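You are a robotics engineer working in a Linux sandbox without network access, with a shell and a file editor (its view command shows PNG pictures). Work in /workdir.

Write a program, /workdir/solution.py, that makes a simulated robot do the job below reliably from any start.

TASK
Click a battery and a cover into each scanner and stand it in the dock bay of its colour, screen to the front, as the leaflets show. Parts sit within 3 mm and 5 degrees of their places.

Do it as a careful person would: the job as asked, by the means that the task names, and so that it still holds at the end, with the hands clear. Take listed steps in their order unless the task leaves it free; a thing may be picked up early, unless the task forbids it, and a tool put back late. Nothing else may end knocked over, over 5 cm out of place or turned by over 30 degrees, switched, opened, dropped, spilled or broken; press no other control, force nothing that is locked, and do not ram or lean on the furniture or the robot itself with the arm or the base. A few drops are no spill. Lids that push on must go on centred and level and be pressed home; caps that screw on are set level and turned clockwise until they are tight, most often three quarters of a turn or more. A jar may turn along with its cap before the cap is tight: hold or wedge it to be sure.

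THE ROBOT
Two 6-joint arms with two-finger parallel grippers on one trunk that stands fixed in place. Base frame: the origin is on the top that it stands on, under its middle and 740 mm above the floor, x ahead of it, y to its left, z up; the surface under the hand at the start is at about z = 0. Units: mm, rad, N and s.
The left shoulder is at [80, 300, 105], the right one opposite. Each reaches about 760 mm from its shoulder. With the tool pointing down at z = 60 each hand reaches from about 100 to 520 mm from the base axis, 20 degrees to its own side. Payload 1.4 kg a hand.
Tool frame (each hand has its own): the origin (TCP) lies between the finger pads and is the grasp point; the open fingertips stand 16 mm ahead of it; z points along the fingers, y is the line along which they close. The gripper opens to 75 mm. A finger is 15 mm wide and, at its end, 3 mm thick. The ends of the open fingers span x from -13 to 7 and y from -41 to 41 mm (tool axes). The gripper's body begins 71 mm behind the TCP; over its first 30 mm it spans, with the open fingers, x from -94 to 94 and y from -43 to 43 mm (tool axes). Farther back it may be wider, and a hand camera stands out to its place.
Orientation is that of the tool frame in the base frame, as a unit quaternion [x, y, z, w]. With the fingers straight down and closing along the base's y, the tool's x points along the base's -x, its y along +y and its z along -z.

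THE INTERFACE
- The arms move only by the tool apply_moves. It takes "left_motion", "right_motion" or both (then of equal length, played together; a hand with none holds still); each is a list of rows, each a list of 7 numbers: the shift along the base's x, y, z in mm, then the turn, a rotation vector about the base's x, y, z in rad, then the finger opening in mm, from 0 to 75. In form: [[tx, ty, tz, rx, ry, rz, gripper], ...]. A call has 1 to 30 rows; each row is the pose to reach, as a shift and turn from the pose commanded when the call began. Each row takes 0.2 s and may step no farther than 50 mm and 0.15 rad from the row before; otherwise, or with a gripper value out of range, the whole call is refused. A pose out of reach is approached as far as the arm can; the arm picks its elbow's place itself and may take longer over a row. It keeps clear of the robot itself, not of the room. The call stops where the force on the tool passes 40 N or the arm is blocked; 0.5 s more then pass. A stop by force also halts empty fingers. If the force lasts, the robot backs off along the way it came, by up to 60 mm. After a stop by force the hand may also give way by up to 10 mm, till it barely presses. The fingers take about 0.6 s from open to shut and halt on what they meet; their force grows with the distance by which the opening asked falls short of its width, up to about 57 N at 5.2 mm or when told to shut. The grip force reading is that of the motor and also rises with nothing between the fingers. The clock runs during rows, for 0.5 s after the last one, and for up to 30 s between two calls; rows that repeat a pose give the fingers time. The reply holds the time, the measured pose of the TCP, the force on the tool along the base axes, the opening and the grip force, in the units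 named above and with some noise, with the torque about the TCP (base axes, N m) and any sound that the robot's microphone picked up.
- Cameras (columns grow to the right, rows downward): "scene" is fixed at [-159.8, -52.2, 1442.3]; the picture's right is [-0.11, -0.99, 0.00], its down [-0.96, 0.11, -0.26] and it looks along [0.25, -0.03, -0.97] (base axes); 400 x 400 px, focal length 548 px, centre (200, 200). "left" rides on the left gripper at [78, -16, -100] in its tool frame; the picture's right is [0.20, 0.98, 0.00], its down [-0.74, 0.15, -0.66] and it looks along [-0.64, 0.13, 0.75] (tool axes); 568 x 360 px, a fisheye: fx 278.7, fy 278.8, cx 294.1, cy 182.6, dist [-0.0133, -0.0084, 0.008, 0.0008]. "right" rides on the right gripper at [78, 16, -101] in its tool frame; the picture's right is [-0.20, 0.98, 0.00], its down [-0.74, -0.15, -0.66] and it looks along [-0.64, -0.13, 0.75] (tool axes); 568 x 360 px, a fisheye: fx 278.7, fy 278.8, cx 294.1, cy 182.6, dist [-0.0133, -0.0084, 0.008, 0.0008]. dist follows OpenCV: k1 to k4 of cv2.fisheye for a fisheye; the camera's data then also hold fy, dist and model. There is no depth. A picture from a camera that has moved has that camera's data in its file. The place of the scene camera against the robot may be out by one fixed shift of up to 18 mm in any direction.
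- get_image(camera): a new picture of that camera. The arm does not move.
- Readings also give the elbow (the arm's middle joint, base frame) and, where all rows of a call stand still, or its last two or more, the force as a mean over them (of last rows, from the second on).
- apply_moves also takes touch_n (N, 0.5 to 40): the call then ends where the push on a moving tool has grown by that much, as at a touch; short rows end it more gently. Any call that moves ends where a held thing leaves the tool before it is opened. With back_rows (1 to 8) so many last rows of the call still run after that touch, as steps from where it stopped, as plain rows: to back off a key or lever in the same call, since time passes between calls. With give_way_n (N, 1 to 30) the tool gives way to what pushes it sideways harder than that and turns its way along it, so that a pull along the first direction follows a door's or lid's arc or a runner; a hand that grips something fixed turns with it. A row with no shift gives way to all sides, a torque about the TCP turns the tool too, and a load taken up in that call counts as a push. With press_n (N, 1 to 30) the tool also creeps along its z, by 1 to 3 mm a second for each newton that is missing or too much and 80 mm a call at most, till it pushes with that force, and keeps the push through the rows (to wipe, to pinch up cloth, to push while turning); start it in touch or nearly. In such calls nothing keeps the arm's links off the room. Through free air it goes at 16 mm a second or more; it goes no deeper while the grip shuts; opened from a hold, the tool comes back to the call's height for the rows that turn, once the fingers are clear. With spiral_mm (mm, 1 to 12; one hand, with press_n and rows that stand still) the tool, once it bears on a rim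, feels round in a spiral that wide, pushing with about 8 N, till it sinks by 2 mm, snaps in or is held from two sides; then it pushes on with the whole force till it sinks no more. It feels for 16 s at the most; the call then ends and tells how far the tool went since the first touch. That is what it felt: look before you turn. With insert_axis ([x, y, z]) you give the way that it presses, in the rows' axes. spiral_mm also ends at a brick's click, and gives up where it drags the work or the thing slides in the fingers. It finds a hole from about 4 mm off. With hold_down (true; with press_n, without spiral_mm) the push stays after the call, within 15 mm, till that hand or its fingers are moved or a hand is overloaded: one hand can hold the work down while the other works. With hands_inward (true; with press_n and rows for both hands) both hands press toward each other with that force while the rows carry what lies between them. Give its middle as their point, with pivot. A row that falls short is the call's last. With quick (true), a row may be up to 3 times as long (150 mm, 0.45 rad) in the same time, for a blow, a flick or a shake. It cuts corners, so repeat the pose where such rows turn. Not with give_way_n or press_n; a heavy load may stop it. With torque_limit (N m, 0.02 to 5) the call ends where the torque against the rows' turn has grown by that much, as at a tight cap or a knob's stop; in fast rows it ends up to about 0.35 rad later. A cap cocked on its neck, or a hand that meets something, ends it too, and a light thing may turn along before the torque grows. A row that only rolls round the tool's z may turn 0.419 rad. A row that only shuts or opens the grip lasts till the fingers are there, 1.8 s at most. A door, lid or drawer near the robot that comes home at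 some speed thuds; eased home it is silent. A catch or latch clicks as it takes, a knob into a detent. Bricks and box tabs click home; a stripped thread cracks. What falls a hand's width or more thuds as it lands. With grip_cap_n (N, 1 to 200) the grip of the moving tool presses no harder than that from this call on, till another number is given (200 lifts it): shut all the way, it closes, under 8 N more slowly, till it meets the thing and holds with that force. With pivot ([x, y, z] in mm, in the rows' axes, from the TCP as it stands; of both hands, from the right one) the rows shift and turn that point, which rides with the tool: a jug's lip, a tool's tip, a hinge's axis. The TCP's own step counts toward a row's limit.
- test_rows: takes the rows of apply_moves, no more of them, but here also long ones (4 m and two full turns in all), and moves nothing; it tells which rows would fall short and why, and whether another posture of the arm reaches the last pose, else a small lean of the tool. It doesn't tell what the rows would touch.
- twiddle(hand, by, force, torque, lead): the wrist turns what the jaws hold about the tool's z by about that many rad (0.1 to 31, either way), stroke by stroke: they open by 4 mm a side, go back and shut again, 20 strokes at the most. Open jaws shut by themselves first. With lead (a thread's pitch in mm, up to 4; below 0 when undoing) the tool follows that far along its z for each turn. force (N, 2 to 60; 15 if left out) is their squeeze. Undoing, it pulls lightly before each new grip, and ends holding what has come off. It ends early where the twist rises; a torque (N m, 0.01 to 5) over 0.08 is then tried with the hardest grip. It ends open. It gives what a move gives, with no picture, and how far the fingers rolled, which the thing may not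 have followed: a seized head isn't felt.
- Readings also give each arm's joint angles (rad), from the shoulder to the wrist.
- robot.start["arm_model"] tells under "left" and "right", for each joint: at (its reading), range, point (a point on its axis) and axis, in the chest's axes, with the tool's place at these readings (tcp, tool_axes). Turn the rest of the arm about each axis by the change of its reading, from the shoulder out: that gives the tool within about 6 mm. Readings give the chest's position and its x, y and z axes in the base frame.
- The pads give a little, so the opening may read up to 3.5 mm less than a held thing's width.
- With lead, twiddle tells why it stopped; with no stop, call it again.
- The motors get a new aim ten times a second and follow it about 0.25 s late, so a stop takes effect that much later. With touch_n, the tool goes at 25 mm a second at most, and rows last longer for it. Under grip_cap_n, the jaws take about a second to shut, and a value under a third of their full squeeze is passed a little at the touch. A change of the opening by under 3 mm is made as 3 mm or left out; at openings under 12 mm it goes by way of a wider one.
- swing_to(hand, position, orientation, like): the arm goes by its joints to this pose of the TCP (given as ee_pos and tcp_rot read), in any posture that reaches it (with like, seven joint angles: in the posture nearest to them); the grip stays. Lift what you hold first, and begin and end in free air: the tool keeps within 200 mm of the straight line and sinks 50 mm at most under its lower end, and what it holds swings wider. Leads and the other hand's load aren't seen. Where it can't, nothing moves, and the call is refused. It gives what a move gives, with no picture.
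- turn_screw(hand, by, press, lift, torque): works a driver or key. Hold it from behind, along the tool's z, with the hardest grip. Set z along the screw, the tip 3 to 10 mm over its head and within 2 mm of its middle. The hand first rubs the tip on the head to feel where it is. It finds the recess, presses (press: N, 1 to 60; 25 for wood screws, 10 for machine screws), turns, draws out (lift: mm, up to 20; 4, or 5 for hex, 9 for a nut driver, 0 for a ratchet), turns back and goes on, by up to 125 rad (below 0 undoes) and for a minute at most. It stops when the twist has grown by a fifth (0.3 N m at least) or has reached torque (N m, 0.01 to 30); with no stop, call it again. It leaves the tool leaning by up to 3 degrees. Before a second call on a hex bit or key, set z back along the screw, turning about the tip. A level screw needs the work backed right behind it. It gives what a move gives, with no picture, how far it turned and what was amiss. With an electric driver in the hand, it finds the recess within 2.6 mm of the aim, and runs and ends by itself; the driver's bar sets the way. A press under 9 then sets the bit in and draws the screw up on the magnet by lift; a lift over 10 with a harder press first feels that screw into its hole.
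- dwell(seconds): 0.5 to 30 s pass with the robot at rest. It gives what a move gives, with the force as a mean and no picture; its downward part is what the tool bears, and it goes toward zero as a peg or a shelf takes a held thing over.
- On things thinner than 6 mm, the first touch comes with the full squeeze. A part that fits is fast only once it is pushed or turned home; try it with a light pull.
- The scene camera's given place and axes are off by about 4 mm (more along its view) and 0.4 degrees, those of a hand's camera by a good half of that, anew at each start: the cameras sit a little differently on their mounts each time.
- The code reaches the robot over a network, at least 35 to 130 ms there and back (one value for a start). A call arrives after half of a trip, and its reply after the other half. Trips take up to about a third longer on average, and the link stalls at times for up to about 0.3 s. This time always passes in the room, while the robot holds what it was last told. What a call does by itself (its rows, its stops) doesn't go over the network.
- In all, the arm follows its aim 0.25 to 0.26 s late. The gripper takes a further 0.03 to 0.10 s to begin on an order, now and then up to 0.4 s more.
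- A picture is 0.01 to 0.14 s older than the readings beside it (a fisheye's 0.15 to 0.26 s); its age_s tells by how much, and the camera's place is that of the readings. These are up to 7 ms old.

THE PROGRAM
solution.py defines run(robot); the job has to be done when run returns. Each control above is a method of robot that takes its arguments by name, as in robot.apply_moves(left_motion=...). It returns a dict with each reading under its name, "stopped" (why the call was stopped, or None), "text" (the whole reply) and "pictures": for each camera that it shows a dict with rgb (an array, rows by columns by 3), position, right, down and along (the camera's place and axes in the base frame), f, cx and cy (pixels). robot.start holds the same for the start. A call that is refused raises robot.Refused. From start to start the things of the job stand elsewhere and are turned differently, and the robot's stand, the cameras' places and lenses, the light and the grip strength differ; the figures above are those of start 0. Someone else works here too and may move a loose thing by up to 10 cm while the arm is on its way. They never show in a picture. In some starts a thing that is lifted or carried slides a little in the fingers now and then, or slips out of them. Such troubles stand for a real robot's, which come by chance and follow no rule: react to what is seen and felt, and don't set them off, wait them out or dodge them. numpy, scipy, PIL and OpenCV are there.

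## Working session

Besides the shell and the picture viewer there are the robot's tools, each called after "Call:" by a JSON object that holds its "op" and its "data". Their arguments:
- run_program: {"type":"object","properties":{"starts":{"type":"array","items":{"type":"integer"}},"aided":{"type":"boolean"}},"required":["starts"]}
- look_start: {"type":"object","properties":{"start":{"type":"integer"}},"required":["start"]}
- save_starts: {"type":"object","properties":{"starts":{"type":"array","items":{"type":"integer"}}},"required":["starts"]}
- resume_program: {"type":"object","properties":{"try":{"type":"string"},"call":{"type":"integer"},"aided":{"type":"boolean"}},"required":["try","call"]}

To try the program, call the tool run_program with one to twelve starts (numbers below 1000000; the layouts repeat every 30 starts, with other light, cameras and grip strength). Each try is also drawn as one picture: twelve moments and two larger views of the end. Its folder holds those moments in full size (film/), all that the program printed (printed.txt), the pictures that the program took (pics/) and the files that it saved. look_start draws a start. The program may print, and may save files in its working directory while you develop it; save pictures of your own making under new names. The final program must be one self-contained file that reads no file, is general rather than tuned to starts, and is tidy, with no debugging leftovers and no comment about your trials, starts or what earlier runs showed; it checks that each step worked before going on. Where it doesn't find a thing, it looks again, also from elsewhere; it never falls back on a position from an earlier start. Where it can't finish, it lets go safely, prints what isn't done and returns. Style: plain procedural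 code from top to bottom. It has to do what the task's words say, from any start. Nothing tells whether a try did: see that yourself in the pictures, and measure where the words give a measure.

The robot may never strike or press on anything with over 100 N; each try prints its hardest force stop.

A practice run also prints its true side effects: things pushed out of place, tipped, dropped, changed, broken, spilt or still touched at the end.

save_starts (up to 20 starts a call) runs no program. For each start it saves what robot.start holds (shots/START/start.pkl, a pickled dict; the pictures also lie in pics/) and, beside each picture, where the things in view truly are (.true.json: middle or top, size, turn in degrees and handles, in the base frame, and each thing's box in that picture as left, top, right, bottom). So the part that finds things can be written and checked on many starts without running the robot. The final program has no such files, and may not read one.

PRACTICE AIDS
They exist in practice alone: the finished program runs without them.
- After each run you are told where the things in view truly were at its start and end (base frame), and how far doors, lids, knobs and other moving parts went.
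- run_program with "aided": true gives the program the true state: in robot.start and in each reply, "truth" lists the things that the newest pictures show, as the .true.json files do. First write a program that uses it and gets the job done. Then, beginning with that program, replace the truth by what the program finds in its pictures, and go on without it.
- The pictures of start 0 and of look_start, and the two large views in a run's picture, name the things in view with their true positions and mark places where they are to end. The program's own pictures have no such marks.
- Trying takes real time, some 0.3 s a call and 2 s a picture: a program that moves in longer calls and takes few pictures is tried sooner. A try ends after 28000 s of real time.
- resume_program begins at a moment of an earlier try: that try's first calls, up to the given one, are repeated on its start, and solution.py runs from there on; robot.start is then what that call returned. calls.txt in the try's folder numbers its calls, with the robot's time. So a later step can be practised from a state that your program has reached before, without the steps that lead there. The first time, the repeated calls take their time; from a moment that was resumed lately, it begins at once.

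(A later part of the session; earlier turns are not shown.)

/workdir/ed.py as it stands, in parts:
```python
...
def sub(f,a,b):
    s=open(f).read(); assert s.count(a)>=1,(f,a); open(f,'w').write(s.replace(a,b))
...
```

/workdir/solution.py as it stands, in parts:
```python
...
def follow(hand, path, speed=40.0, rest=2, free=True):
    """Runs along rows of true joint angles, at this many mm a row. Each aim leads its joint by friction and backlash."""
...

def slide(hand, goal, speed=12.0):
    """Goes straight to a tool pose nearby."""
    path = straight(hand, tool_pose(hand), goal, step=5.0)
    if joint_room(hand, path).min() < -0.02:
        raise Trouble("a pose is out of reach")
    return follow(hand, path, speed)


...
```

```bash
cd /workdir && cat src/50_plan.py src/60_act.py src/70_job.py
```

```text
# ---------------------------------------------------------------- choosing grips and places

def grip_for(kind, yaw, tilt, along=0.0):
    """A part's pose in the tool frame when the fingers take it from above, with their lowest corner at TIP_HEIGHT."""
    tool = pointing([0, 0, 0], yaw, tilt)
    tips = apply(tool, [(6.1, 0, 17), (-7.2, 0, 17)])
    pad = apply(tool, [(-1.5, 0, 12)])[0]
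    return inverse(shift(-pad[0], along - pad[1], TIP_HEIGHT[kind] - tips[:, 2].min()) @ tool)


@lru_cache(None)
def grips(kind):
    """Ways to take a part off the table, the best first. Some serve to fit it or pass it on, others only to move it."""
    width, length, _ = SIZE[kind]
    found = []
    for yaw in (90, -90, 0, 180) if kind == "battery" else (90, -90):
        across = width if yaw % 180 else length
        for tilt in (0, 12, -12, 24, -24, 35, -35):
            for along in (-12, -30, 12) if kind == "scanner" else (0,):
                for spare in (18, 11):
                    cost = abs(tilt) / 12 + abs(along) / 30 + (yaw % 180 == 0) + 1.5 * (spare < 15) + 0.2 * (yaw < 0)
                    serves = abs(tilt) <= 12 and (yaw == 90 and along < 0 if kind == "scanner" else yaw % 180 != 0)
                    found.append({"cost": cost, "grip": grip_for(kind, *np.radians([yaw, tilt]), along),
                                  "opening": across + spare, "width": across, "serves": serves})
    return sorted(found, key=lambda way: way["cost"])


def room_at(hand, tools, opening, skip=(), load=None):
    """For each tool pose, the room round the arm there and a little above it; negative where it is out of reach."""
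    tools = np.reshape(tools, (-1, 4, 4))
    room = np.full(len(tools), 99.0)
    for height in (0, 35):
        q = joints_for(hand, shift(z=height) @ tools)
        room[joint_room(hand, q) < (0.0 if height else 0.05)] = -99
        for some in np.array_split(np.flatnonzero(room > 0), len(room) // 300 + 1):
            if len(some):
                room[some] = np.minimum(room[some], clearance(hand, q[some], opening, load, skip, partner=False))
    return room


def picks(thing, pose=None, hands=HANDS):
    """The hands and grips that can take a thing as it lies, with their cost, the best first."""
    pose, found = thing["pose"] if pose is None else pose, []
    for hand in hands:
        for way in grips(thing["kind"]):
            tool = pose @ inverse(way["grip"])
            room = room_at(hand, tool, way["opening"], [thing])[0]
            if room > 2.5:
                cost = way["cost"] + max(0, 8 - room) / 2 + max(0, 0.2 - joint_room(hand, joints_for(hand, tool))) * 10
                found.append((cost, hand, way))
    return sorted(found, key=lambda pick: pick[0])


def seat_of(scanner_pose, kind):
    return scanner_pose @ shift(z=SEAT[kind])


def seat_turn(hand, grip, scanner, kind):
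    """The turn with which a part in this grip is best set on its seat (a cover goes either way round), or None."""
    yaws = np.array([0, np.pi] if kind == "cover" else [0])
    tools = np.array([seat_of(scanner["pose"], kind) @ flat(0, 0, yaw) @ inverse(grip) for yaw in yaws])
    fine = room_at(hand, tools, SIZE[kind][0] + 10, [scanner]) > 2.5
    if fine.any() and abs(grip[1, 0]) > 0.9 and grip[2, 2] < -0.93:
        return yaws[(joint_room(hand, joints_for(hand, tools)) + 9 * fine).argmax()]
    return None


def held_at(grip):
    """How far from a part's middle, toward its head, the pads hold it."""
    return apply(inverse(grip), [PADS])[0, 1]


def docking_hand(colour):
    return "left" if bay_pose(colour)[1, 3] > 0 else "right"


def docking_grip(hand, colour, along):
    """A scanner's pose in the tool frame when the fingers take it from the screen side, slanting toward its foot.

    The more they slant, the better the camera sees the foot, and the shorter is the reach.
    """
    for slant in np.radians([65, 60, 55, 50, 45, 40]):
        grip = inverse(frame(turn([slant, 0, 0]) @ turn([0, 0, -np.pi / 2]), [0, along, 9]) @ shift(z=-8))
        tools = np.array([shift(z=height) @ bay_pose(colour) @ inverse(grip) for height in (0, 45)])
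        if joint_room(hand, joints_for(hand, tools)).min() > 0.17:
            break
    return grip


def table_spots(xs, ys, yaws):
    x, y, yaw = [part.ravel() for part in np.meshgrid(xs, ys, np.radians(yaws))]
    return frame(turn(np.outer(yaw, [0, 0, 1])), np.c_[x, y, 0 * x])


def room_on_table(thing, spots, skip=()):
    """For each spot, how far a thing that lay there would stay from everything else."""
    balls = load_balls(thing["kind"])
    centres = apply(spots, balls[:, :3])
    gaps = [block_distance(centres, *block) for block in blocks([thing, *skip])]
    gaps += [np.linalg.norm(centres[..., :2], axis=-1) - 110, leaflet_distance(centres) - 30, wall_y() - 120 - centres[..., 1]]
    gaps += [np.linalg.norm(centres[..., :2] - arms[hand]["point"][0, :2], axis=-1) - 130 for hand in HANDS]
    return (np.min(gaps, 0) - balls[:, 3]).min(1)


def plan_move(thing, spots, costs):
    """The hand, grip and spot that bring a thing to a cheap one of these spots, or else a good step toward it."""
    options = picks(thing)
    free = room_on_table(thing, spots)
    costs = np.where(free > 12, costs + np.maximum(0, 25 - free) / 8, np.inf)
    if not options or not np.isfinite(costs).any():
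        return []
    goal = spots[costs.argmin()]
    for direct in (True, False):
        if not direct:
            spots = table_spots(range(170, 381, 30), range(-420, 421, 35), range(0, 360, 20))
            free = room_on_table(thing, spots)
            turned = np.abs(np.angle((spots[:, 0, 0] + 1j * spots[:, 1, 0]) / (goal[0, 0] + 1j * goal[1, 0])))
            costs = np.where(free > 22, np.linalg.norm(spots[:, :2, 3] - goal[:2, 3], axis=1) / 50 + 2 * turned, np.inf)
        order = np.argsort(costs)[:min(np.isfinite(costs).sum(), 1200)]
        plans = []
        for cost, hand, way in options[:12]:
            tools = spots[order] @ inverse(way["grip"])
            near = np.flatnonzero(joint_room(hand, joints_for(hand, tools)) > 0.12)[:150]
            fine = near[room_at(hand, tools[near], way["opening"], [thing]) > 6] if len(near) else near
            if len(fine):
                plans.append((cost + costs[order[fine[0]]], hand, way, spots[order[fine[0]]]))
        if plans:
            return [plan[1:] for plan in sorted(plans, key=lambda plan: plan[0])]
    return []


def handy(scanner, spots, skip):
    """For each spot, whether the hands could do all that is left to do with a scanner that lay there."""
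    giver = OTHER[docking_hand(scanner["colour"])]
    fine = np.ones(len(spots), bool)
    for hand, kind in ((giver, "scanner"), ("left", "battery"), ("right", "cover")):
        if not scanner.get(kind) and fine.any():
            seats = spots[fine] @ shift(z=SEAT.get(kind, 0))
            holds = [grip_for(kind, yaw, 0) for yaw in (np.pi / 2, -np.pi / 2)] if kind in SEAT else [grips(kind)[0]["grip"]]
            fine[fine] = np.max([room_at(hand, seats @ inverse(grip), SIZE[kind][0] + 11, skip) for grip in holds], 0) > 3
    return fine


# ---------------------------------------------------------------- searching

def park(hand):
    """Takes a hand out of the other's way."""
    home = pointing([255, SIDE[hand] * 315, 165], 0, 0.1)
    if distance(tool_pose(hand), home) > 30:
        travel(hand, home)


def go_to(hand, goal, skip=()):
    """Travels to a tool pose, with the other hand parked first where it is near."""
    other = OTHER[hand]
    near = apart(tool_pose(other), goal) < 330 or SIDE[other] * tool_pose(other)[1, 3] < 150
    if near and SIDE[hand] * goal[1, 3] < 200:
        park(other)
    travel(hand, goal, skip)


def covered_by(hand, tools, cells):
    """For tool poses, which points on the table their camera shows well."""
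    seen = apply(inverse(tools @ arms[hand]["mount"]), cells)
    column, row = np.moveaxis(project(world["lens"][hand], seen), -1, 0)
    return (seen[..., 2] > 0) & (np.abs(column - 290) < 205) & (row > 35) & (row < 140) & (np.linalg.norm(seen, axis=-1) < 400)


def search(done, near=None):
    """Looks from the places that show the most of the table not yet seen, till done() holds."""
    cells = table_spots(range(70, 471, 25), range(-600, 601, 25), [0])[:, :3, 3]
    unseen = np.ones(len(cells))
    if near is not None:
        unseen = 0.01 + np.exp(-0.5 * (np.linalg.norm(cells[:, :2] - near[:2, 3], axis=1) / 80) ** 2)
    views = table_spots(range(180, 381, 50), range(-520, 521, 65), range(-140, 141, 35)) @ pointing([0, 0, 150])
    fresh = {hand: joint_room(hand, joints_for(hand, views)) > 0.07 for hand in HANDS}
    shown = {hand: covered_by(hand, views, cells) for hand in HANDS}
    for _ in range(24):
        if done():
            return True
        dock = find("dock")
        worth = unseen * (np.abs(cells[:, 1] - (dock["pose"][1, 3] if dock else 0)) < (470 if dock else 300))
        worth[cells[:, 0] > 380] *= 1 if dock else 3
        options = []
        for hand in HANDS:
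            usable = np.flatnonzero(fresh[hand] & (SIDE[hand] * views[:, 1, 3] > -20))
            q = joints_for(hand, views[usable])
            clear = clearance(hand, q, 75, partner=False) > 15
            gains = shown[hand][usable] @ worth * clear / (1 + 0.12 * np.abs(q - true_joints(hand)).max(1))
            options.append((gains.max(), hand, usable[gains.argmax()]))
        _, hand, best = max(options)
        fresh[hand][best] = False
        try:
            if arms[hand]["opening"] < 75 and not arms[hand]["held"]:
                set_fingers(hand, 75)
            go_to(hand, views[best])
        except Trouble:
            continue
        look_around(hand)
        unseen[shown[hand][best]] *= 0.15
    return done()


# ---------------------------------------------------------------- handling

def servo(hand, target, goal, within, tries=4, point=PADS):
    """Looks and corrects till the tool is within some mm of the pose that goal() gives."""
    for _ in range(tries):
        look_at(hand, target)
        miss = np.linalg.norm(miss_of(hand, goal(), point))
        if miss < within:
            return
        if miss > 25:
            raise Trouble("the %s has moved" % target["kind"])
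        if miss > 5:
            checked(slide(hand, goal()))
        nudge(hand, goal(), 0.75 * within, point)


def close_on(hand, thing, width):
    """Shuts the fingers and, if they hold the thing, ties it to the hand."""
    grip = inverse(tool_pose(hand)) @ thing["pose"]
    set_fingers(hand, 0)
    if abs(arms[hand]["gap"] - width + 1.5) > 4:
        set_fingers(hand, min(75, width + 18))
        raise Trouble("the fingers missed the %s" % thing["kind"])
    across = max((sign * grip[:3, k] for k in (0, 1) for sign in (1, -1)), key=lambda axis: axis[1])
    grip = frame(turn(np.cross(across, [0, 1, 0])), [0, 0, 0]) @ grip
    grip = shift(y=-apply(grip, [[0, 0, 10]])[0, 1]) @ grip
    thing.update({"hand": hand, "grip": grip, "taken as": grip, "width": width})
    arms[hand]["held"] = thing


def let_go(hand, opening):
    thing = arms[hand]["held"]
    relax(hand)
    thing["hand"] = arms[hand]["held"] = None
    set_fingers(hand, opening)
    return thing


def withdraw(hand, up=0.0, back=0.0):
    """Lifts the tool and draws it back along its fingers by so many mm, as far as the arm can."""
    path = straight(hand, tool_pose(hand), shift(z=up) @ tool_pose(hand) @ shift(z=-back), step=5.0)
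    path = path[np.minimum.accumulate(joint_room(hand, path)) > -0.02]
    if len(path):
        checked(follow(hand, path, 14.0))


def pick_up(hand, thing, way):
    def above(height):
        return shift(z=height) @ thing["pose"] @ inverse(way["grip"])

    go_to(hand, above(40))
    set_fingers(hand, way["opening"])
    look_around(hand)
    if not any(thing is other for other in things) or room_at(hand, above(0), way["opening"], [thing])[0] < 1:
        raise Trouble("the %s cannot be taken as planned" % thing["kind"])
    servo(hand, thing, lambda: above(35), 3)
    checked(slide(hand, above(0)))
    servo(hand, thing, lambda: above(0), 1.5, tries=2)
    close_on(hand, thing, way["width"])
    withdraw(hand, up=35)
    check_hold(take_picture(hand))


def put_down(hand, spot):
    thing = arms[hand]["held"]

    def above(height):
        return shift(z=height) @ spot @ inverse(thing["grip"])

    go_to(hand, above(35), [thing])
    look_around(hand)
    if room_on_table(thing, spot[None])[0] < 3:
        raise Trouble("the place for the %s is no longer free" % thing["kind"])
    checked(slide(hand, above(4)))
    nudge(hand, above(3), 1.5)
    checked(slide(hand, above(-2), 4.0, free=False))
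    let_go(hand, min(75, thing["width"] + 14))
    thing["pose"] = flat(*thing["pose"][:2, 3], yaw_of(thing["pose"]))
    loosen(thing, 2.5, 0.04, afresh=True)
    withdraw(hand, up=40)
    look_at(hand, thing)


def lay_aside(hand):
    """Lays what a hand holds on a free spot nearby."""
    thing = arms[hand]["held"]
    if thing["kind"] == "scanner" and from_front(thing):
        hand_over(hand, thing, grip_for("scanner", np.pi / 2, 0, held_at(thing["grip"]) - 44))
        hand = OTHER[hand]
    spots = table_spots(range(170, 381, 30), range(-420, 421, 30), range(0, 360, 20))
    spots = spots[(room_on_table(thing, spots) > 20) & (joint_room(hand, joints_for(hand, spots @ inverse(thing["grip"]))) > 0.15)]
    spots = spots[np.argsort([distance(spot, thing["pose"]) for spot in spots])[:200]]
    spots = spots[room_at(hand, spots @ inverse(thing["grip"]), thing["width"] + 14) > 5]
    if not len(spots):
        raise Trouble("there is no room to lay the %s down" % thing["kind"])
    put_down(hand, spots[world["troubles"] % len(spots[:4])])


def fit_part(hand, part, scanner):
    """Sets the held battery or cover on its seat and presses till it clicks."""
    kind = part["kind"]
    yaw = seat_turn(hand, part["grip"], scanner, kind)

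    def above(height):
        return shift(z=height) @ seat_of(scanner["pose"], kind) @ flat(0, 0, yaw) @ inverse(part["grip"])

    touch = {"battery": 9, "cover": 2}[kind]
    go_to(hand, above(touch + 25))
    servo(hand, scanner, lambda: above(touch + 22), 3)
    checked(slide(hand, above(touch + 5)))
    servo(hand, scanner, lambda: above(touch + 4), 0.7, tries=5)
    clicks = world["clicks"]
    checked(slide(hand, shift(z=above(touch - 5)[2, 3] - tool_pose(hand)[2, 3]) @ tool_pose(hand), 4.0, free=False))
    for _ in range(11):
        look_at(hand, scanner)
        if world["clicks"] > clicks or push(hand, above(0), 4.0)["stopped"]:
            break
    if world["clicks"] == clicks:
        raise Trouble("the %s did not click in" % kind)
    forget(let_go(hand, part["width"] + 10))
    scanner[kind] = True
    withdraw(hand, up=35)


def from_front(scanner):
    """Whether a held scanner is held from the screen side."""
    return scanner["grip"][2, 2] > 0


def hand_over(giver, scanner, grip):
    """Passes a scanner to the other hand, which takes it from the other side with this grip."""
    taker = OTHER[giver]
    behind = taker if from_front(scanner) else giver
    shown = flat(235, 0, np.pi * (behind == "left")) @ frame(turn([np.radians(60), 0, 0]), [0, 0, 135])

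    def short(length):
        return scanner["pose"] @ inverse(grip) @ shift(z=-length)

    go_to(giver, shown @ inverse(scanner["grip"]))
    check_hold(take_picture(giver))
    if abs(held_at(grip) - held_at(scanner["grip"])) < 37:
        raise Trouble("the scanner has slid in the fingers")
    set_fingers(taker, 75)
    travel(taker, short(60))
    servo(taker, scanner, lambda: short(50), 3)
    checked(slide(taker, short(0)))
    servo(taker, scanner, lambda: short(0), 1.5, tries=3)
    close_on(taker, scanner, scanner["width"])
    arms[giver]["held"] = None
    set_fingers(giver, 75)
    withdraw(giver, back=55)
    check_hold(take_picture(taker))


def stand_in_dock(hand, scanner):
    dock, depth = find("dock"), BAY_TOP - BAY_FLOOR

    def above(height, short=0.0):
        return shift(z=height) @ bay_pose(scanner["colour"]) @ shift(z=-short) @ inverse(scanner["grip"])

    foot = apply(scanner["grip"], [FOOT])[0]
    go_to(hand, above(depth + 18, 50))
    look_at(hand, dock)
    checked(slide(hand, above(depth + 9)))
    servo(hand, dock, lambda: above(depth + 6), 0.9, tries=5, point=foot)
    for height in (depth - 8, 8, -3):
        checked(slide(hand, above(height), 6.0, free=False))
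        look_at(hand, dock)
        if tool_pose(hand)[2, 3] > above(max(height, 0) + 5)[2, 3]:
            raise Trouble("the scanner does not go into its bay")
    let_go(hand, scanner["width"] + 11)
    scanner.update(docked=True, pose=bay_pose(scanner["colour"]))
    withdraw(hand, back=60)
    look_at(hand, dock)


# ---------------------------------------------------------------- the job

def move(thing, spots, costs):
    """Brings a thing to a cheap one of these spots, or a step toward it."""
    plans = plan_move(thing, spots, costs)
    if not plans:
        raise Trouble("there is no way to move the %s" % thing["kind"])
    hand, way, spot = plans[world["troubles"] % len(plans[:4])]
    pick_up(hand, thing, way)
    put_down(hand, spot)


def bring_to_middle(scanner):
    """Moves a scanner to where both hands can work at it, or first moves what lies in the way there."""
    loose = [thing for thing in things if thing["kind"] != "dock" and not thing.get("docked")]
    spots = table_spots(range(200, 321, 30), range(-80, 81, 20), range(-180, 180, 15))
    spots = spots[handy(scanner, spots, loose)]
    costs = np.hypot(spots[:, 0, 3] - 250, spots[:, 1, 3]) / 40 + np.abs(np.arctan2(spots[:, 0, 0], -spots[:, 1, 0]))
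    others = [thing for thing in loose if thing is not scanner]
    blocked = np.array([room_on_table(scanner, spots, [thing for thing in things if thing is not other]) < 16
                        for other in others]).reshape(-1, len(spots))
    if not blocked.any(0).all():
        return move(scanner, spots, np.where(blocked.any(0), np.inf, costs))
    best = (costs + 5 * blocked.sum(0)).argmin()
    blocker = others[blocked[:, best].argmax()]
    aside = table_spots(range(170, 351, 30), range(-420, 421, 30), np.degrees(yaw_of(blocker["pose"])) + np.arange(-45, 46, 15))
    balls = apply(aside, load_balls(blocker["kind"])[:, :3])
    clear = block_distance(balls, spots[best], np.array(SIZE["scanner"]) / 2).min(1) > 40
    move(blocker, aside[clear], np.linalg.norm(aside[clear, :2, 3] - blocker["pose"][:2, 3], axis=1) / 100)


def fetch(kind, scanner):
    """Takes up a battery or cover so that it can be fitted, or else lays one where it can be taken so."""
    if not all_of(kind) and not search(lambda: all_of(kind)):
        raise Trouble("no %s is to be seen" % kind)
    ways = [(hand, way) for hand in HANDS for way in grips(kind) if way["serves"] and seat_turn(hand, way["grip"], scanner, kind) is not None]
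    options = [(cost, hand, way, part) for part in all_of(kind) for cost, hand, way in picks(part)]
    options = sorted(options, key=lambda option: option[0] + 3 * option[3].get("tries", 0))
    direct = [option for option in options if any(option[1] == hand and option[2] is way for hand, way in ways)]
    if not options:
        raise Trouble("no %s can be reached" % kind)
    _, hand, way, part = (direct or options)[0]
    part["tries"] = part.get("tries", 0) + 1
    if direct:
        return pick_up(hand, part, way)
    side = 1 if kind == "battery" else -1
    spots = table_spots(range(200, 351, 30), side * np.arange(60, 421, 30), np.degrees(yaw_of(scanner["pose"])) + np.arange(-75, 76, 15))
    turned = np.abs(np.arccos(np.clip(spots[:, :2, 0] @ scanner["pose"][:2, 0], -1, 1)))
    move(part, spots, np.hypot(spots[:, 0, 3] - 300, spots[:, 1, 3] - side * 220) / 100 + turned)


def go_on_holding(hand, scanner, needs):
    """Brings what a hand holds to its place, or lays it aside where the grip is no good for that."""
    thing = arms[hand]["held"]
    if thing["kind"] == needs and seat_turn(hand, thing["grip"], scanner, needs) is not None:
        return fit_part(hand, thing, scanner)
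    if thing is scanner and not needs:
        if from_front(scanner):
            return stand_in_dock(hand, scanner)
        along = held_at(scanner["grip"])
        if hand != docking_hand(scanner["colour"]) and along < 10 and scanner["grip"][0, 1] < -0.9:
            return hand_over(hand, scanner, docking_grip(OTHER[hand], scanner["colour"], max(along + 46, 30)))
    lay_aside(hand)


def next_step(colour):
    """Does the next thing that the scanner of this colour needs."""
    for kind, name in (("dock", None), ("scanner", colour)):
        known = find(kind, name)
        if not search(lambda: find(kind, name) and not find(kind, name)["lost"], known and known["pose"]):
            raise Trouble("the %s is not to be seen" % kind)
    scanner = find("scanner", colour)
    needs = next((kind for kind in SEAT if not scanner.get(kind)), None)
    for hand in HANDS:
        if arms[hand]["held"]:
            return go_on_holding(hand, scanner, needs)
    takes = [pick for pick in picks(scanner, hands=[OTHER[docking_hand(colour)]]) if pick[2]["serves"]]
    if not handy(scanner, scanner["pose"][None], [scanner])[0] or not (needs or takes):
        bring_to_middle(scanner)
    elif needs:
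        fetch(needs, scanner)
    else:
        pick_up(takes[0][1], scanner, takes[0][2])


def recover():
    """Frees the hands after a step has failed, and notes what has slipped from them."""
    for hand in sorted(HANDS, key=lambda hand: bool(arms[hand]["held"])):
        arm = arms[hand]
        relax(hand)
        command(hand, [arm["q"] + arm["play"]] * 2)
        thing = arm["held"]
        if thing and arm["gap"] < thing["width"] - 25:
            thing["hand"] = arm["held"] = None
            thing.update(pose=flat(*thing["pose"][:2, 3], yaw_of(thing["pose"])), lost=True)
            loosen(thing, 40, 0.5, afresh=True)
            if thing["kind"] in SEAT:
                forget(thing)
        if tool_pose(hand)[2, 3] < 50 or clearance(hand, true_joints(hand), arm["gap"], load_of(hand))[0] < 12:
            withdraw(hand, up=35) if arm["held"] else withdraw(hand, back=45)


def attempt(step, *arguments):
    """Runs a step. Where it fails, says why and frees the hands."""
    for action in (lambda: step(*arguments), recover, recover):
        try:
            return action()
        except Trouble as trouble:
            world["troubles"] += 1
            print("Trouble:", trouble)


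def docked(colour):
    return any(scanner.get("docked") for scanner in all_of("scanner", colour))


def work():
    for colour in COLOURS:
        patience = world["troubles"] + 12
        for _ in range(45):
            if not docked(colour) and world["troubles"] < patience:
                attempt(next_step, colour)
    for step in (lay_aside, lay_aside, lay_aside, park, park):
        for hand in HANDS:
            if bool(arms[hand]["held"]) == (step is lay_aside):
                attempt(step, hand)
    left = [colour for colour in COLOURS if not docked(colour)]
    print("Not done: the scanners " + ", ".join(left) if left else "All four scanners stand in their bays.")


def run(robot):
    world.update(robot=robot, lens=robot.start["pictures"], spread=np.zeros((30 + 3 * SLOTS,) * 2), looks=0, clicks=0, troubles=0)
    for hand in HANDS:
        set_up_arm(hand, robot.start)
    search(lambda: len(things) >= 13)
    work()
```

```bash
cd /workdir && cat dev_log.py dev.sh lg.sh ed.py sn.py
```

```text
# ---- dev hooks
import pickle, copy, time, traceback, os
np.set_printoptions(precision=2, suppress=True, linewidth=200)
OUT = open('out.txt', 'w', buffering=1); DEPTH = [0]; CALLS = [0]; NOW = [0.]; LAST = {}
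T0 = time.time(); QLOG = []
def say(*a): print(f'{CALLS[0]:4d} {NOW[0]:4.0f} {time.time() - T0:4.0f}', ' ' * DEPTH[0], *a, file=OUT)
def brief(a):
    if isinstance(a, dict): return (a.get('colour') or '') + a['kind'] + str(a['pose'][:2, 3].round()) if 'kind' in a else 'pic' if 'rgb' in a else 'way%.1f' % a.get('cost', 0)
    if isinstance(a, np.ndarray): return str(a[:3, 3].round()) if a.shape == (4, 4) else 'arr'
    return 'fn' if callable(a) else str(a)[:30] if not isinstance(a, (list, tuple)) else '[..]'
def traced(name):
    f = globals()[name]
    def g(*a, **k):
        say(name, *map(brief, a)); DEPTH[0] += 1
        try: return f(*a, **k)
        except Trouble as e:
            if not hasattr(e, 'said'):
                say('TROUBLE', e); e.said = 1
                say('truth', [(t['name'][-7:], t['centre'], t['yaw'], t.get('tilt')) for t in LAST.get('truth', []) if 'trial' not in t['name'] and 'leaf' not in t['name']])
            raise
        finally: DEPTH[0] -= 1
    globals()[name] = g if name != 'search' else lambda done, near=None: done() or g(done, near)
class Spy:
    def __init__(s, r): s.r = r; s.start = r.start; s.Refused = r.Refused
    def __getattr__(s, n):
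        def f(**k):
            CALLS[0] += 1; r = getattr(s.r, n)(**k); NOW[0] = r.get('t', NOW[0])
            if 'truth' in r: LAST['truth'] = r['truth']
            if n == 'apply_moves':
                LAST['reply'] = r
                if r['stopped']: say('STOP', r['stopped'])
            if 1:
                for line in r['text'].split('\n'):
                    if any(w in line.lower() for w in ('sound', 'click', 'thud', 'heard')): say('SOUND', line)
            if n == 'test_rows':
                for key in r:
                    if 'fall short' in key: say('REFUSED', str(r[key])[:150])
            return r
        return f
_take = take_picture
def take_picture(hand):
    p = _take(hand); os.makedirs('snap', exist_ok=True)
    pickle.dump((hand, {k: v for k, v in p.items() if k not in ('soft', 'tones')}, arms, things, {k: v for k, v in world.items() if k not in ('robot', 'lens')}), open(f'snap/{CALLS[0]}.pkl', 'wb'))
    return p
_fit = fit
def fit(picture, pieces, expected, spread, others, guess=None, reaches=(10, 6, 3, 2)):
    f = LAST['fit'] = _fit(picture, pieces, expected, spread, others, guess, reaches); return f
_look_at = look_at
def look_at(hand, target):
    b = inverse(tool_pose(hand)) @ target['pose']
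    try: _look_at(hand, target)
    finally: say('look', brief(target), 'q%.2f s%.2f' % (LAST['fit']['quality'], LAST['fit']['share']), 'change', untwist(inverse(b) @ inverse(tool_pose(hand)) @ target['pose']) * [1, 1, 1, 57, 57, 57], status(hand, target))
def status(hand, target):
    h = arms[hand]['held']
    if not h: return ''
    seat = bay_pose(h['colour']) @ shift(*FOOT) if target['kind'] == 'dock' else seat_of(target['pose'], h['kind'])
    r = untwist(inverse(seat) @ h['pose'] @ shift(*FOOT if target['kind'] == 'dock' else ()))
    if abs(r[5]) > 2: r = untwist(inverse(seat @ flat(0, 0, np.pi)) @ h['pose'])
    return 'REL %s F %s' % ((r * [1, 1, 1, 57, 57, 57]).round(1), arms[hand]['force'])
_hold = check_hold
def check_hold(picture):
    t = arms[picture['hand']]['held']; b = t['grip']
    try: _hold(picture)
    finally: say('hold', 'q%.2f s%.2f' % (LAST['fit']['quality'], LAST['fit']['share']), 'gap', arms[picture['hand']]['gap'], 'change', untwist(inverse(b) @ t['grip']) * [1, 1, 1, 57, 57, 57])
_nudge = nudge
def nudge(hand, goal, within, point=PADS):
    d, c = np.linalg.norm(miss_of(hand, goal, point)), CALLS[0]; _nudge(hand, goal, within, point)
    say('nudge %.1f -> %.1f in %d' % (d, np.linalg.norm(miss_of(hand, goal, point)), CALLS[0] - c))
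_survey = survey
def survey(picture):
    n = len(things); _survey(picture)
    say('survey', picture['hand'], n, '->', len(things), ''.join((t['colour'] or t['kind'].upper())[0] for t in things if t.get('seen') == world['looks']))
for _n in 'travel servo pick_up put_down close_on let_go fit_part hand_over stand_in_dock bring_to_middle fetch move lay_aside recover search'.split(): traced(_n)
_run = run
RESUME = None
def resume(robot, name, call):
    hand, p, a, t, w = pickle.load(open(f'/workdir/runs/{name}/snap/{call}.pkl', 'rb'))
    arms.update(a); things[:] = t; world.update(w); CALLS[0] = call
    world.update(robot=robot, lens={h: p for h in HANDS})
    if arms[hand]['held']: check_hold(take_picture(hand))
    work()
def run(robot):
    try: resume(Spy(robot), *RESUME) if RESUME else _run(Spy(robot))
    except Exception: traceback.print_exc(file=OUT)
    say('END')
#!/bin/bash
# dev.sh [run call]
cd /workdir; cat src/*.py dev_log.py > solution.py
[ -n "$1" ] && echo "RESUME = ('$1', $2)" >> solution.py
python3 -c "import ast;ast.parse(open('/workdir/solution.py').read())"
#!/bin/bash
# summary of runs
for r in "$@"; do echo "== $r"; grep -E 'STOP|TROUBLE|REFUSED|Error|^ *[0-9]+ +[0-9]+ +[0-9]+ +(move|stand_in|lay_aside|search|END)|thud' /workdir/runs/$r/out.txt | cut -c1-190 | head -${N:-40}; tail -1 /workdir/runs/$r/printed.txt; done
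H,A,C,L,P,X,J=['/workdir/src/'+n for n in '10_head.py 20_arm.py 30_cam.py 40_look.py 50_plan.py 60_act.py 70_job.py'.split()]
def sub(f,a,b):
    s=open(f).read(); assert s.count(a)>=1,(f,a); open(f,'w').write(s.replace(a,b))
def setdef(f,name,text):
    import re
    s=open(f).read(); i=s.index('def %s('%name); m=re.search(r'\n\n\n',s[i:]); j=i+m.start() if m else len(s.rstrip())
    open(f,'w').write(s[:i]+text.strip('\n')+s[j:])
"""python3 sn.py run cols scale [raw] call..."""
exec(open('/workdir/off.py').read())
run_,cols,sc=sys.argv[1],int(sys.argv[2]),float(sys.argv[3]); ims=[]
for c in sys.argv[4:]:
    p=load_snap(run_,c.rstrip('r'))
    if c.endswith('r'): things.clear()
    im=overlay(p,2); im=cv2.resize(im,None,fx=sc/2,fy=sc/2,interpolation=cv2.INTER_AREA)
    cv2.putText(im,c,(5,20),0,0.6,(0,255,255),2); ims.append(im)
tile(ims,cols,'/workdir/tmp/a.png')
```

```bash
cd /workdir && python3 - <<'E'
exec(open('ed.py').read())
sub(A,'def slide(hand, goal, speed=12.0):','def slide(hand, goal, speed=12.0, free=True):')
sub(A,'    return follow(hand, path, speed)\n','    return follow(hand, path, speed, free=free)\n')
E
./dev.sh; python3 -m pyflakes solution.py 2>&1 | head
```

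```text
python3.13: No module named pyflakes
```

Call:
{"op": "run_program", "data": {"starts": [32,35,38,40], "aided": true}}

```text
start 32: the program ran to its end; ended at 866 s after 975 calls; force stops 0; side effects: none; picture: runs/015_start32/film.png
truly, at the start (base frame, mm): parcel scanner middle [261.0, -62.0, 14.0], turned -86.0 degrees; parcel scanner middle [322.0, -273.0, 14.0], turned -96.0 degrees; parcel scanner middle [274.0, 42.0, 14.0], turned -82.0 degrees; parcel scanner middle [318.0, -186.0, 14.0], turned -90.0 degrees; scanner battery middle [228.0, 131.0, 9.0], turned -49.0 degrees; battery cover middle [161.0, -327.0, 7.0], turned -95.0 degrees; scanner battery middle [183.0, 226.0, 9.0], turned -116.0 degrees; battery cover middle [151.0, -419.0, 7.0], turned -121.0 degrees; scanner battery middle [455.0, 185.0, 9.0], turned -86.0 degrees; battery cover middle [266.0, -356.0, 7.0], turned -80.0 degrees; scanner battery middle [445.0, 247.0, 9.0], turned -110.0 degrees; battery cover middle [348.0, -465.0, 7.0], turned -31.0 degrees; leaflet middle [604.0, -347.0, 133.0], turned -90.0 degrees; leaflet middle [603.0, 118.0, 133.0], turned -89.0 degrees; trial parcel middle [795.0, -452.0, 23.0], turned 83.0 degrees
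truly, at the end (base frame, mm): parcel scanner middle [465.0, 19.0, 87.0], turned 90.0 degrees; parcel scanner middle [465.0, -69.0, 87.0], turned 90.0 degrees; parcel scanner middle [463.0, -155.0, 87.0], turned 90.0 degrees; parcel scanner middle [260.0, -1.0, 14.0], turned -91.0 degrees; battery cover middle [161.0, -327.0, 7.0], turned -95.0 degrees; battery cover middle [474.0, -155.0, 87.0], turned 90.0 degrees; scanner battery middle [260.0, -1.0, 20.0], turned -91.0 degrees; battery cover middle [476.0, -69.0, 86.0], turned 90.0 degrees; leaflet middle [603.0, 118.0, 133.0], turned -89.0 degrees; leaflet middle [604.0, -347.0, 133.0], turned -90.0 degrees
Trouble: the move was stopped: stopped in row 13 (right hand): the held thing left the tool; the commanded pose is now the measured one
Trouble: the move was stopped: stopped in row 5 (left hand): the held thing left the tool; the commanded pose is now the measured one
Trouble: the move was stopped: stopped in row 5 (left hand): the held thing left the tool; the commanded pose is now the measured one
Trouble: the move was stopped: stopped in row 5 (left hand): the held thing left the tool; the commanded pose is now the measured one
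Trouble: the cover is not where it was
Trouble: the fingers missed the cover
Trouble: no clear way for the right hand
Trouble: no clear way for the right hand
Trouble: no clear way for the right hand
Trouble: no clear way for the right hand
Trouble: no clear way for the right hand
Trouble: no clear way for the right hand
Trouble: no clear way for the right hand
Trouble: no clear way for the right hand
Trouble: no clear way for the right hand
Trouble: no clear way for the right hand
Trouble: no clear way for the right hand
Trouble: no clear way for the right hand
Not done: the scanners blue

start 35: the program ran to its end; ended at 726 s after 690 calls; force stops 0; side effects: none; picture: runs/015_start35/film.png
truly, at the start (base frame, mm): parcel scanner middle [320.0, -12.0, 14.0], turned -97.0 degrees; parcel scanner middle [290.0, -205.0, 14.0], turned -87.0 degrees; parcel scanner middle [320.0, 96.0, 14.0], turned 98.0 degrees; parcel scanner middle [327.0, -120.0, 14.0], turned -85.0 degrees; scanner battery middle [189.0, 160.0, 9.0], turned -84.0 degrees; battery cover middle [197.0, -291.0, 7.0], turned -90.0 degrees; scanner battery middle [244.0, 273.0, 9.0], turned -88.0 degrees; battery cover middle [247.0, -431.0, 7.0], turned -72.0 degrees; scanner battery middle [278.0, 195.0, 9.0], turned -90.0 degrees; battery cover middle [324.0, -309.0, 7.0], turned -95.0 degrees; scanner battery middle [370.0, 238.0, 9.0], turned 155.0 degrees; battery cover middle [363.0, -399.0, 7.0], turned -78.0 degrees; leaflet middle [612.0, -325.0, 133.0], turned -90.0 degrees; leaflet middle [604.0, 173.0, 133.0], turned -90.0 degrees; trial parcel middle [803.0, 406.0, 88.0], turned 97.0 degrees; trial parcel middle [795.0, -402.0, 23.0], turned 83.0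 degrees
truly, at the end (base frame, mm): parcel scanner middle [465.0, 69.0, 87.0], turned 90.0 degrees; parcel scanner middle [463.0, -19.0, 87.0], turned 89.0 degrees; parcel scanner middle [465.0, -106.0, 87.0], turned 90.0 degrees; parcel scanner middle [465.0, -193.0, 87.0], turned 90.0 degrees; battery cover middle [476.0, -193.0, 86.0], turned 90.0 degrees; battery cover middle [476.0, -106.0, 86.0], turned 90.0 degrees; battery cover middle [476.0, 69.0, 86.0], turned 90.0 degrees; battery cover middle [474.0, -19.0, 87.0], turned 89.0 degrees; leaflet middle [612.0, -325.0, 133.0], turned -90.0 degrees; leaflet middle [604.0, 173.0, 133.0], turned -90.0 degrees
All four scanners stand in their bays.

start 38: the program ran to its end; ended at 687 s after 563 calls; force stops 0; side effects: none; picture: runs/015_start38/film.png
truly, at the start (base frame, mm): parcel scanner middle [316.0, 185.0, 14.0], turned -78.0 degrees; parcel scanner middle [281.0, -21.0, 14.0], turned -92.0 degrees; parcel scanner middle [270.0, 300.0, 14.0], turned -76.0 degrees; parcel scanner middle [245.0, 67.0, 14.0], turned -90.0 degrees; scanner battery middle [267.0, 392.0, 9.0], turned -133.0 degrees; battery cover middle [108.0, 24.0, 7.0], turned -92.0 degrees; scanner battery middle [201.0, 481.0, 9.0], turned -97.0 degrees; battery cover middle [228.0, -174.0, 7.0], turned -80.0 degrees; scanner battery middle [433.0, 374.0, 9.0], turned -81.0 degrees; battery cover middle [335.0, -102.0, 7.0], turned -94.0 degrees; scanner battery middle [309.0, 482.0, 9.0], turned 98.0 degrees; battery cover middle [441.0, -144.0, 7.0], turned -120.0 degrees; leaflet middle [610.0, 390.0, 133.0], turned -91.0 degrees; leaflet middle [614.0, -102.0, 133.0], turned -90.0 degrees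; trial parcel middle [805.0, -367.0, 80.0], turned 84.0 degrees; trial parcel middle [795.0, -202.0, 23.0], turned 83.0 degrees
truly, at the end (base frame, mm): parcel scanner middle [464.0, 269.0, 87.0], turned 90.0 degrees; parcel scanner middle [203.0, -117.0, 21.0], turned -91.0 degrees; parcel scanner middle [260.0, -18.0, 14.0], turned -90.0 degrees; parcel scanner middle [245.0, 66.0, 14.0], turned -90.0 degrees; battery cover middle [108.0, 24.0, 7.0], turned -92.0 degrees; scanner battery middle [260.0, -19.0, 20.0], turned -91.0 degrees; battery cover middle [229.0, -175.0, 7.0], turned -80.0 degrees; battery cover middle [475.0, 269.0, 86.0], turned 90.0 degrees; scanner battery middle [245.0, 66.0, 19.0], turned -90.0 degrees; battery cover middle [441.0, -144.0, 7.0], turned -120.0 degrees; leaflet middle [610.0, 390.0, 133.0], turned -91.0 degrees; leaflet middle [614.0, -102.0, 133.0], turned -90.0 degrees
Trouble: the scanner is not where it was
Trouble: the scanner is not where it was
Trouble: the scanner is not to be seen
Trouble: there is no way to move the scanner
Trouble: there is no way to move the scanner
Trouble: there is no way to move the scanner
Trouble: there is no way to move the scanner
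Trouble: there is no way to move the scanner
Trouble: there is no way to move the scanner
Trouble: there is no way to move the scanner
Trouble: there is no way to move the scanner
Trouble: there is no way to move the scanner
Trouble: there is no way to move the scanner
Trouble: no clear way for the right hand
Trouble: no clear way for the right hand
Trouble: no clear way for the right hand
Trouble: no clear way for the right hand
Trouble: no clear way for the right hand
Trouble: no clear way for the right hand
Trouble: no clear way for the right hand
Trouble: no clear way for the right hand
Trouble: no clear way for the right hand
Trouble: no clear way for the right hand
Trouble: no clear way for the right hand
Trouble: no clear way for the right hand
Trouble: the battery is not where it was
Trouble: the battery is not where it was
Trouble: no clear way for the right hand
Trouble: no clear way for the right hand
Trouble: no clear way for the right hand
Trouble: no clear way for the right hand
Trouble: no clear way for the right hand
Trouble: no clear way for the right hand
Trouble: no clear way for the right hand
Trouble: no clear way for the right hand
Trouble: no clear way for the right hand
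Trouble: no clear way for the right hand
Not done: the scanners yellow, green, blue

start 40: the program ran to its end; ended at 872 s after 795 calls; force stops 0; side effects: none; picture: runs/015_start40/film.png
truly, at the start (base frame, mm): parcel scanner middle [303.0, -129.0, 14.0], turned -95.0 degrees; parcel scanner middle [266.0, -289.0, 14.0], turned -90.0 degrees; parcel scanner middle [297.0, -43.0, 14.0], turned 93.0 degrees; parcel scanner middle [295.0, -210.0, 14.0], turned -88.0 degrees; scanner battery middle [284.0, 59.0, 9.0], turned -25.0 degrees; battery cover middle [227.0, -371.0, 7.0], turned -72.0 degrees; scanner battery middle [217.0, 156.0, 9.0], turned -121.0 degrees; battery cover middle [169.0, -453.0, 7.0], turned -90.0 degrees; scanner battery middle [442.0, 113.0, 9.0], turned -157.0 degrees; battery cover middle [377.0, -402.0, 7.0], turned -77.0 degrees; scanner battery middle [318.0, 204.0, 9.0], turned -73.0 degrees; battery cover middle [418.0, -529.0, 7.0], turned 108.0 degrees; leaflet middle [604.0, -397.0, 133.0], turned -90.0 degrees; leaflet middle [604.0, 73.0, 133.0], turned -90.0 degrees; trial parcel middle [805.0, 308.0, 35.0], turned 86.0 degrees
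truly, at the end (base frame, mm): parcel scanner middle [465.0, -32.0, 87.0], turned 90.0 degrees; parcel scanner middle [465.0, -118.0, 87.0], turned 90.0 degrees; parcel scanner middle [465.0, -206.0, 87.0], turned 90.0 degrees; parcel scanner middle [465.0, -292.0, 87.0], turned 90.0 degrees; battery cover middle [476.0, -118.0, 86.0], turned 90.0 degrees; battery cover middle [476.0, -206.0, 86.0], turned 90.0 degrees; battery cover middle [476.0, -32.0, 86.0], turned 90.0 degrees; battery cover middle [476.0, -292.0, 86.0], turned -90.0 degrees; leaflet middle [604.0, -397.0, 133.0], turned -90.0 degrees; leaflet middle [604.0, 73.0, 133.0], turned -90.0 degrees
Trouble: the dock is not where it was
All four scanners stand in their bays.
```

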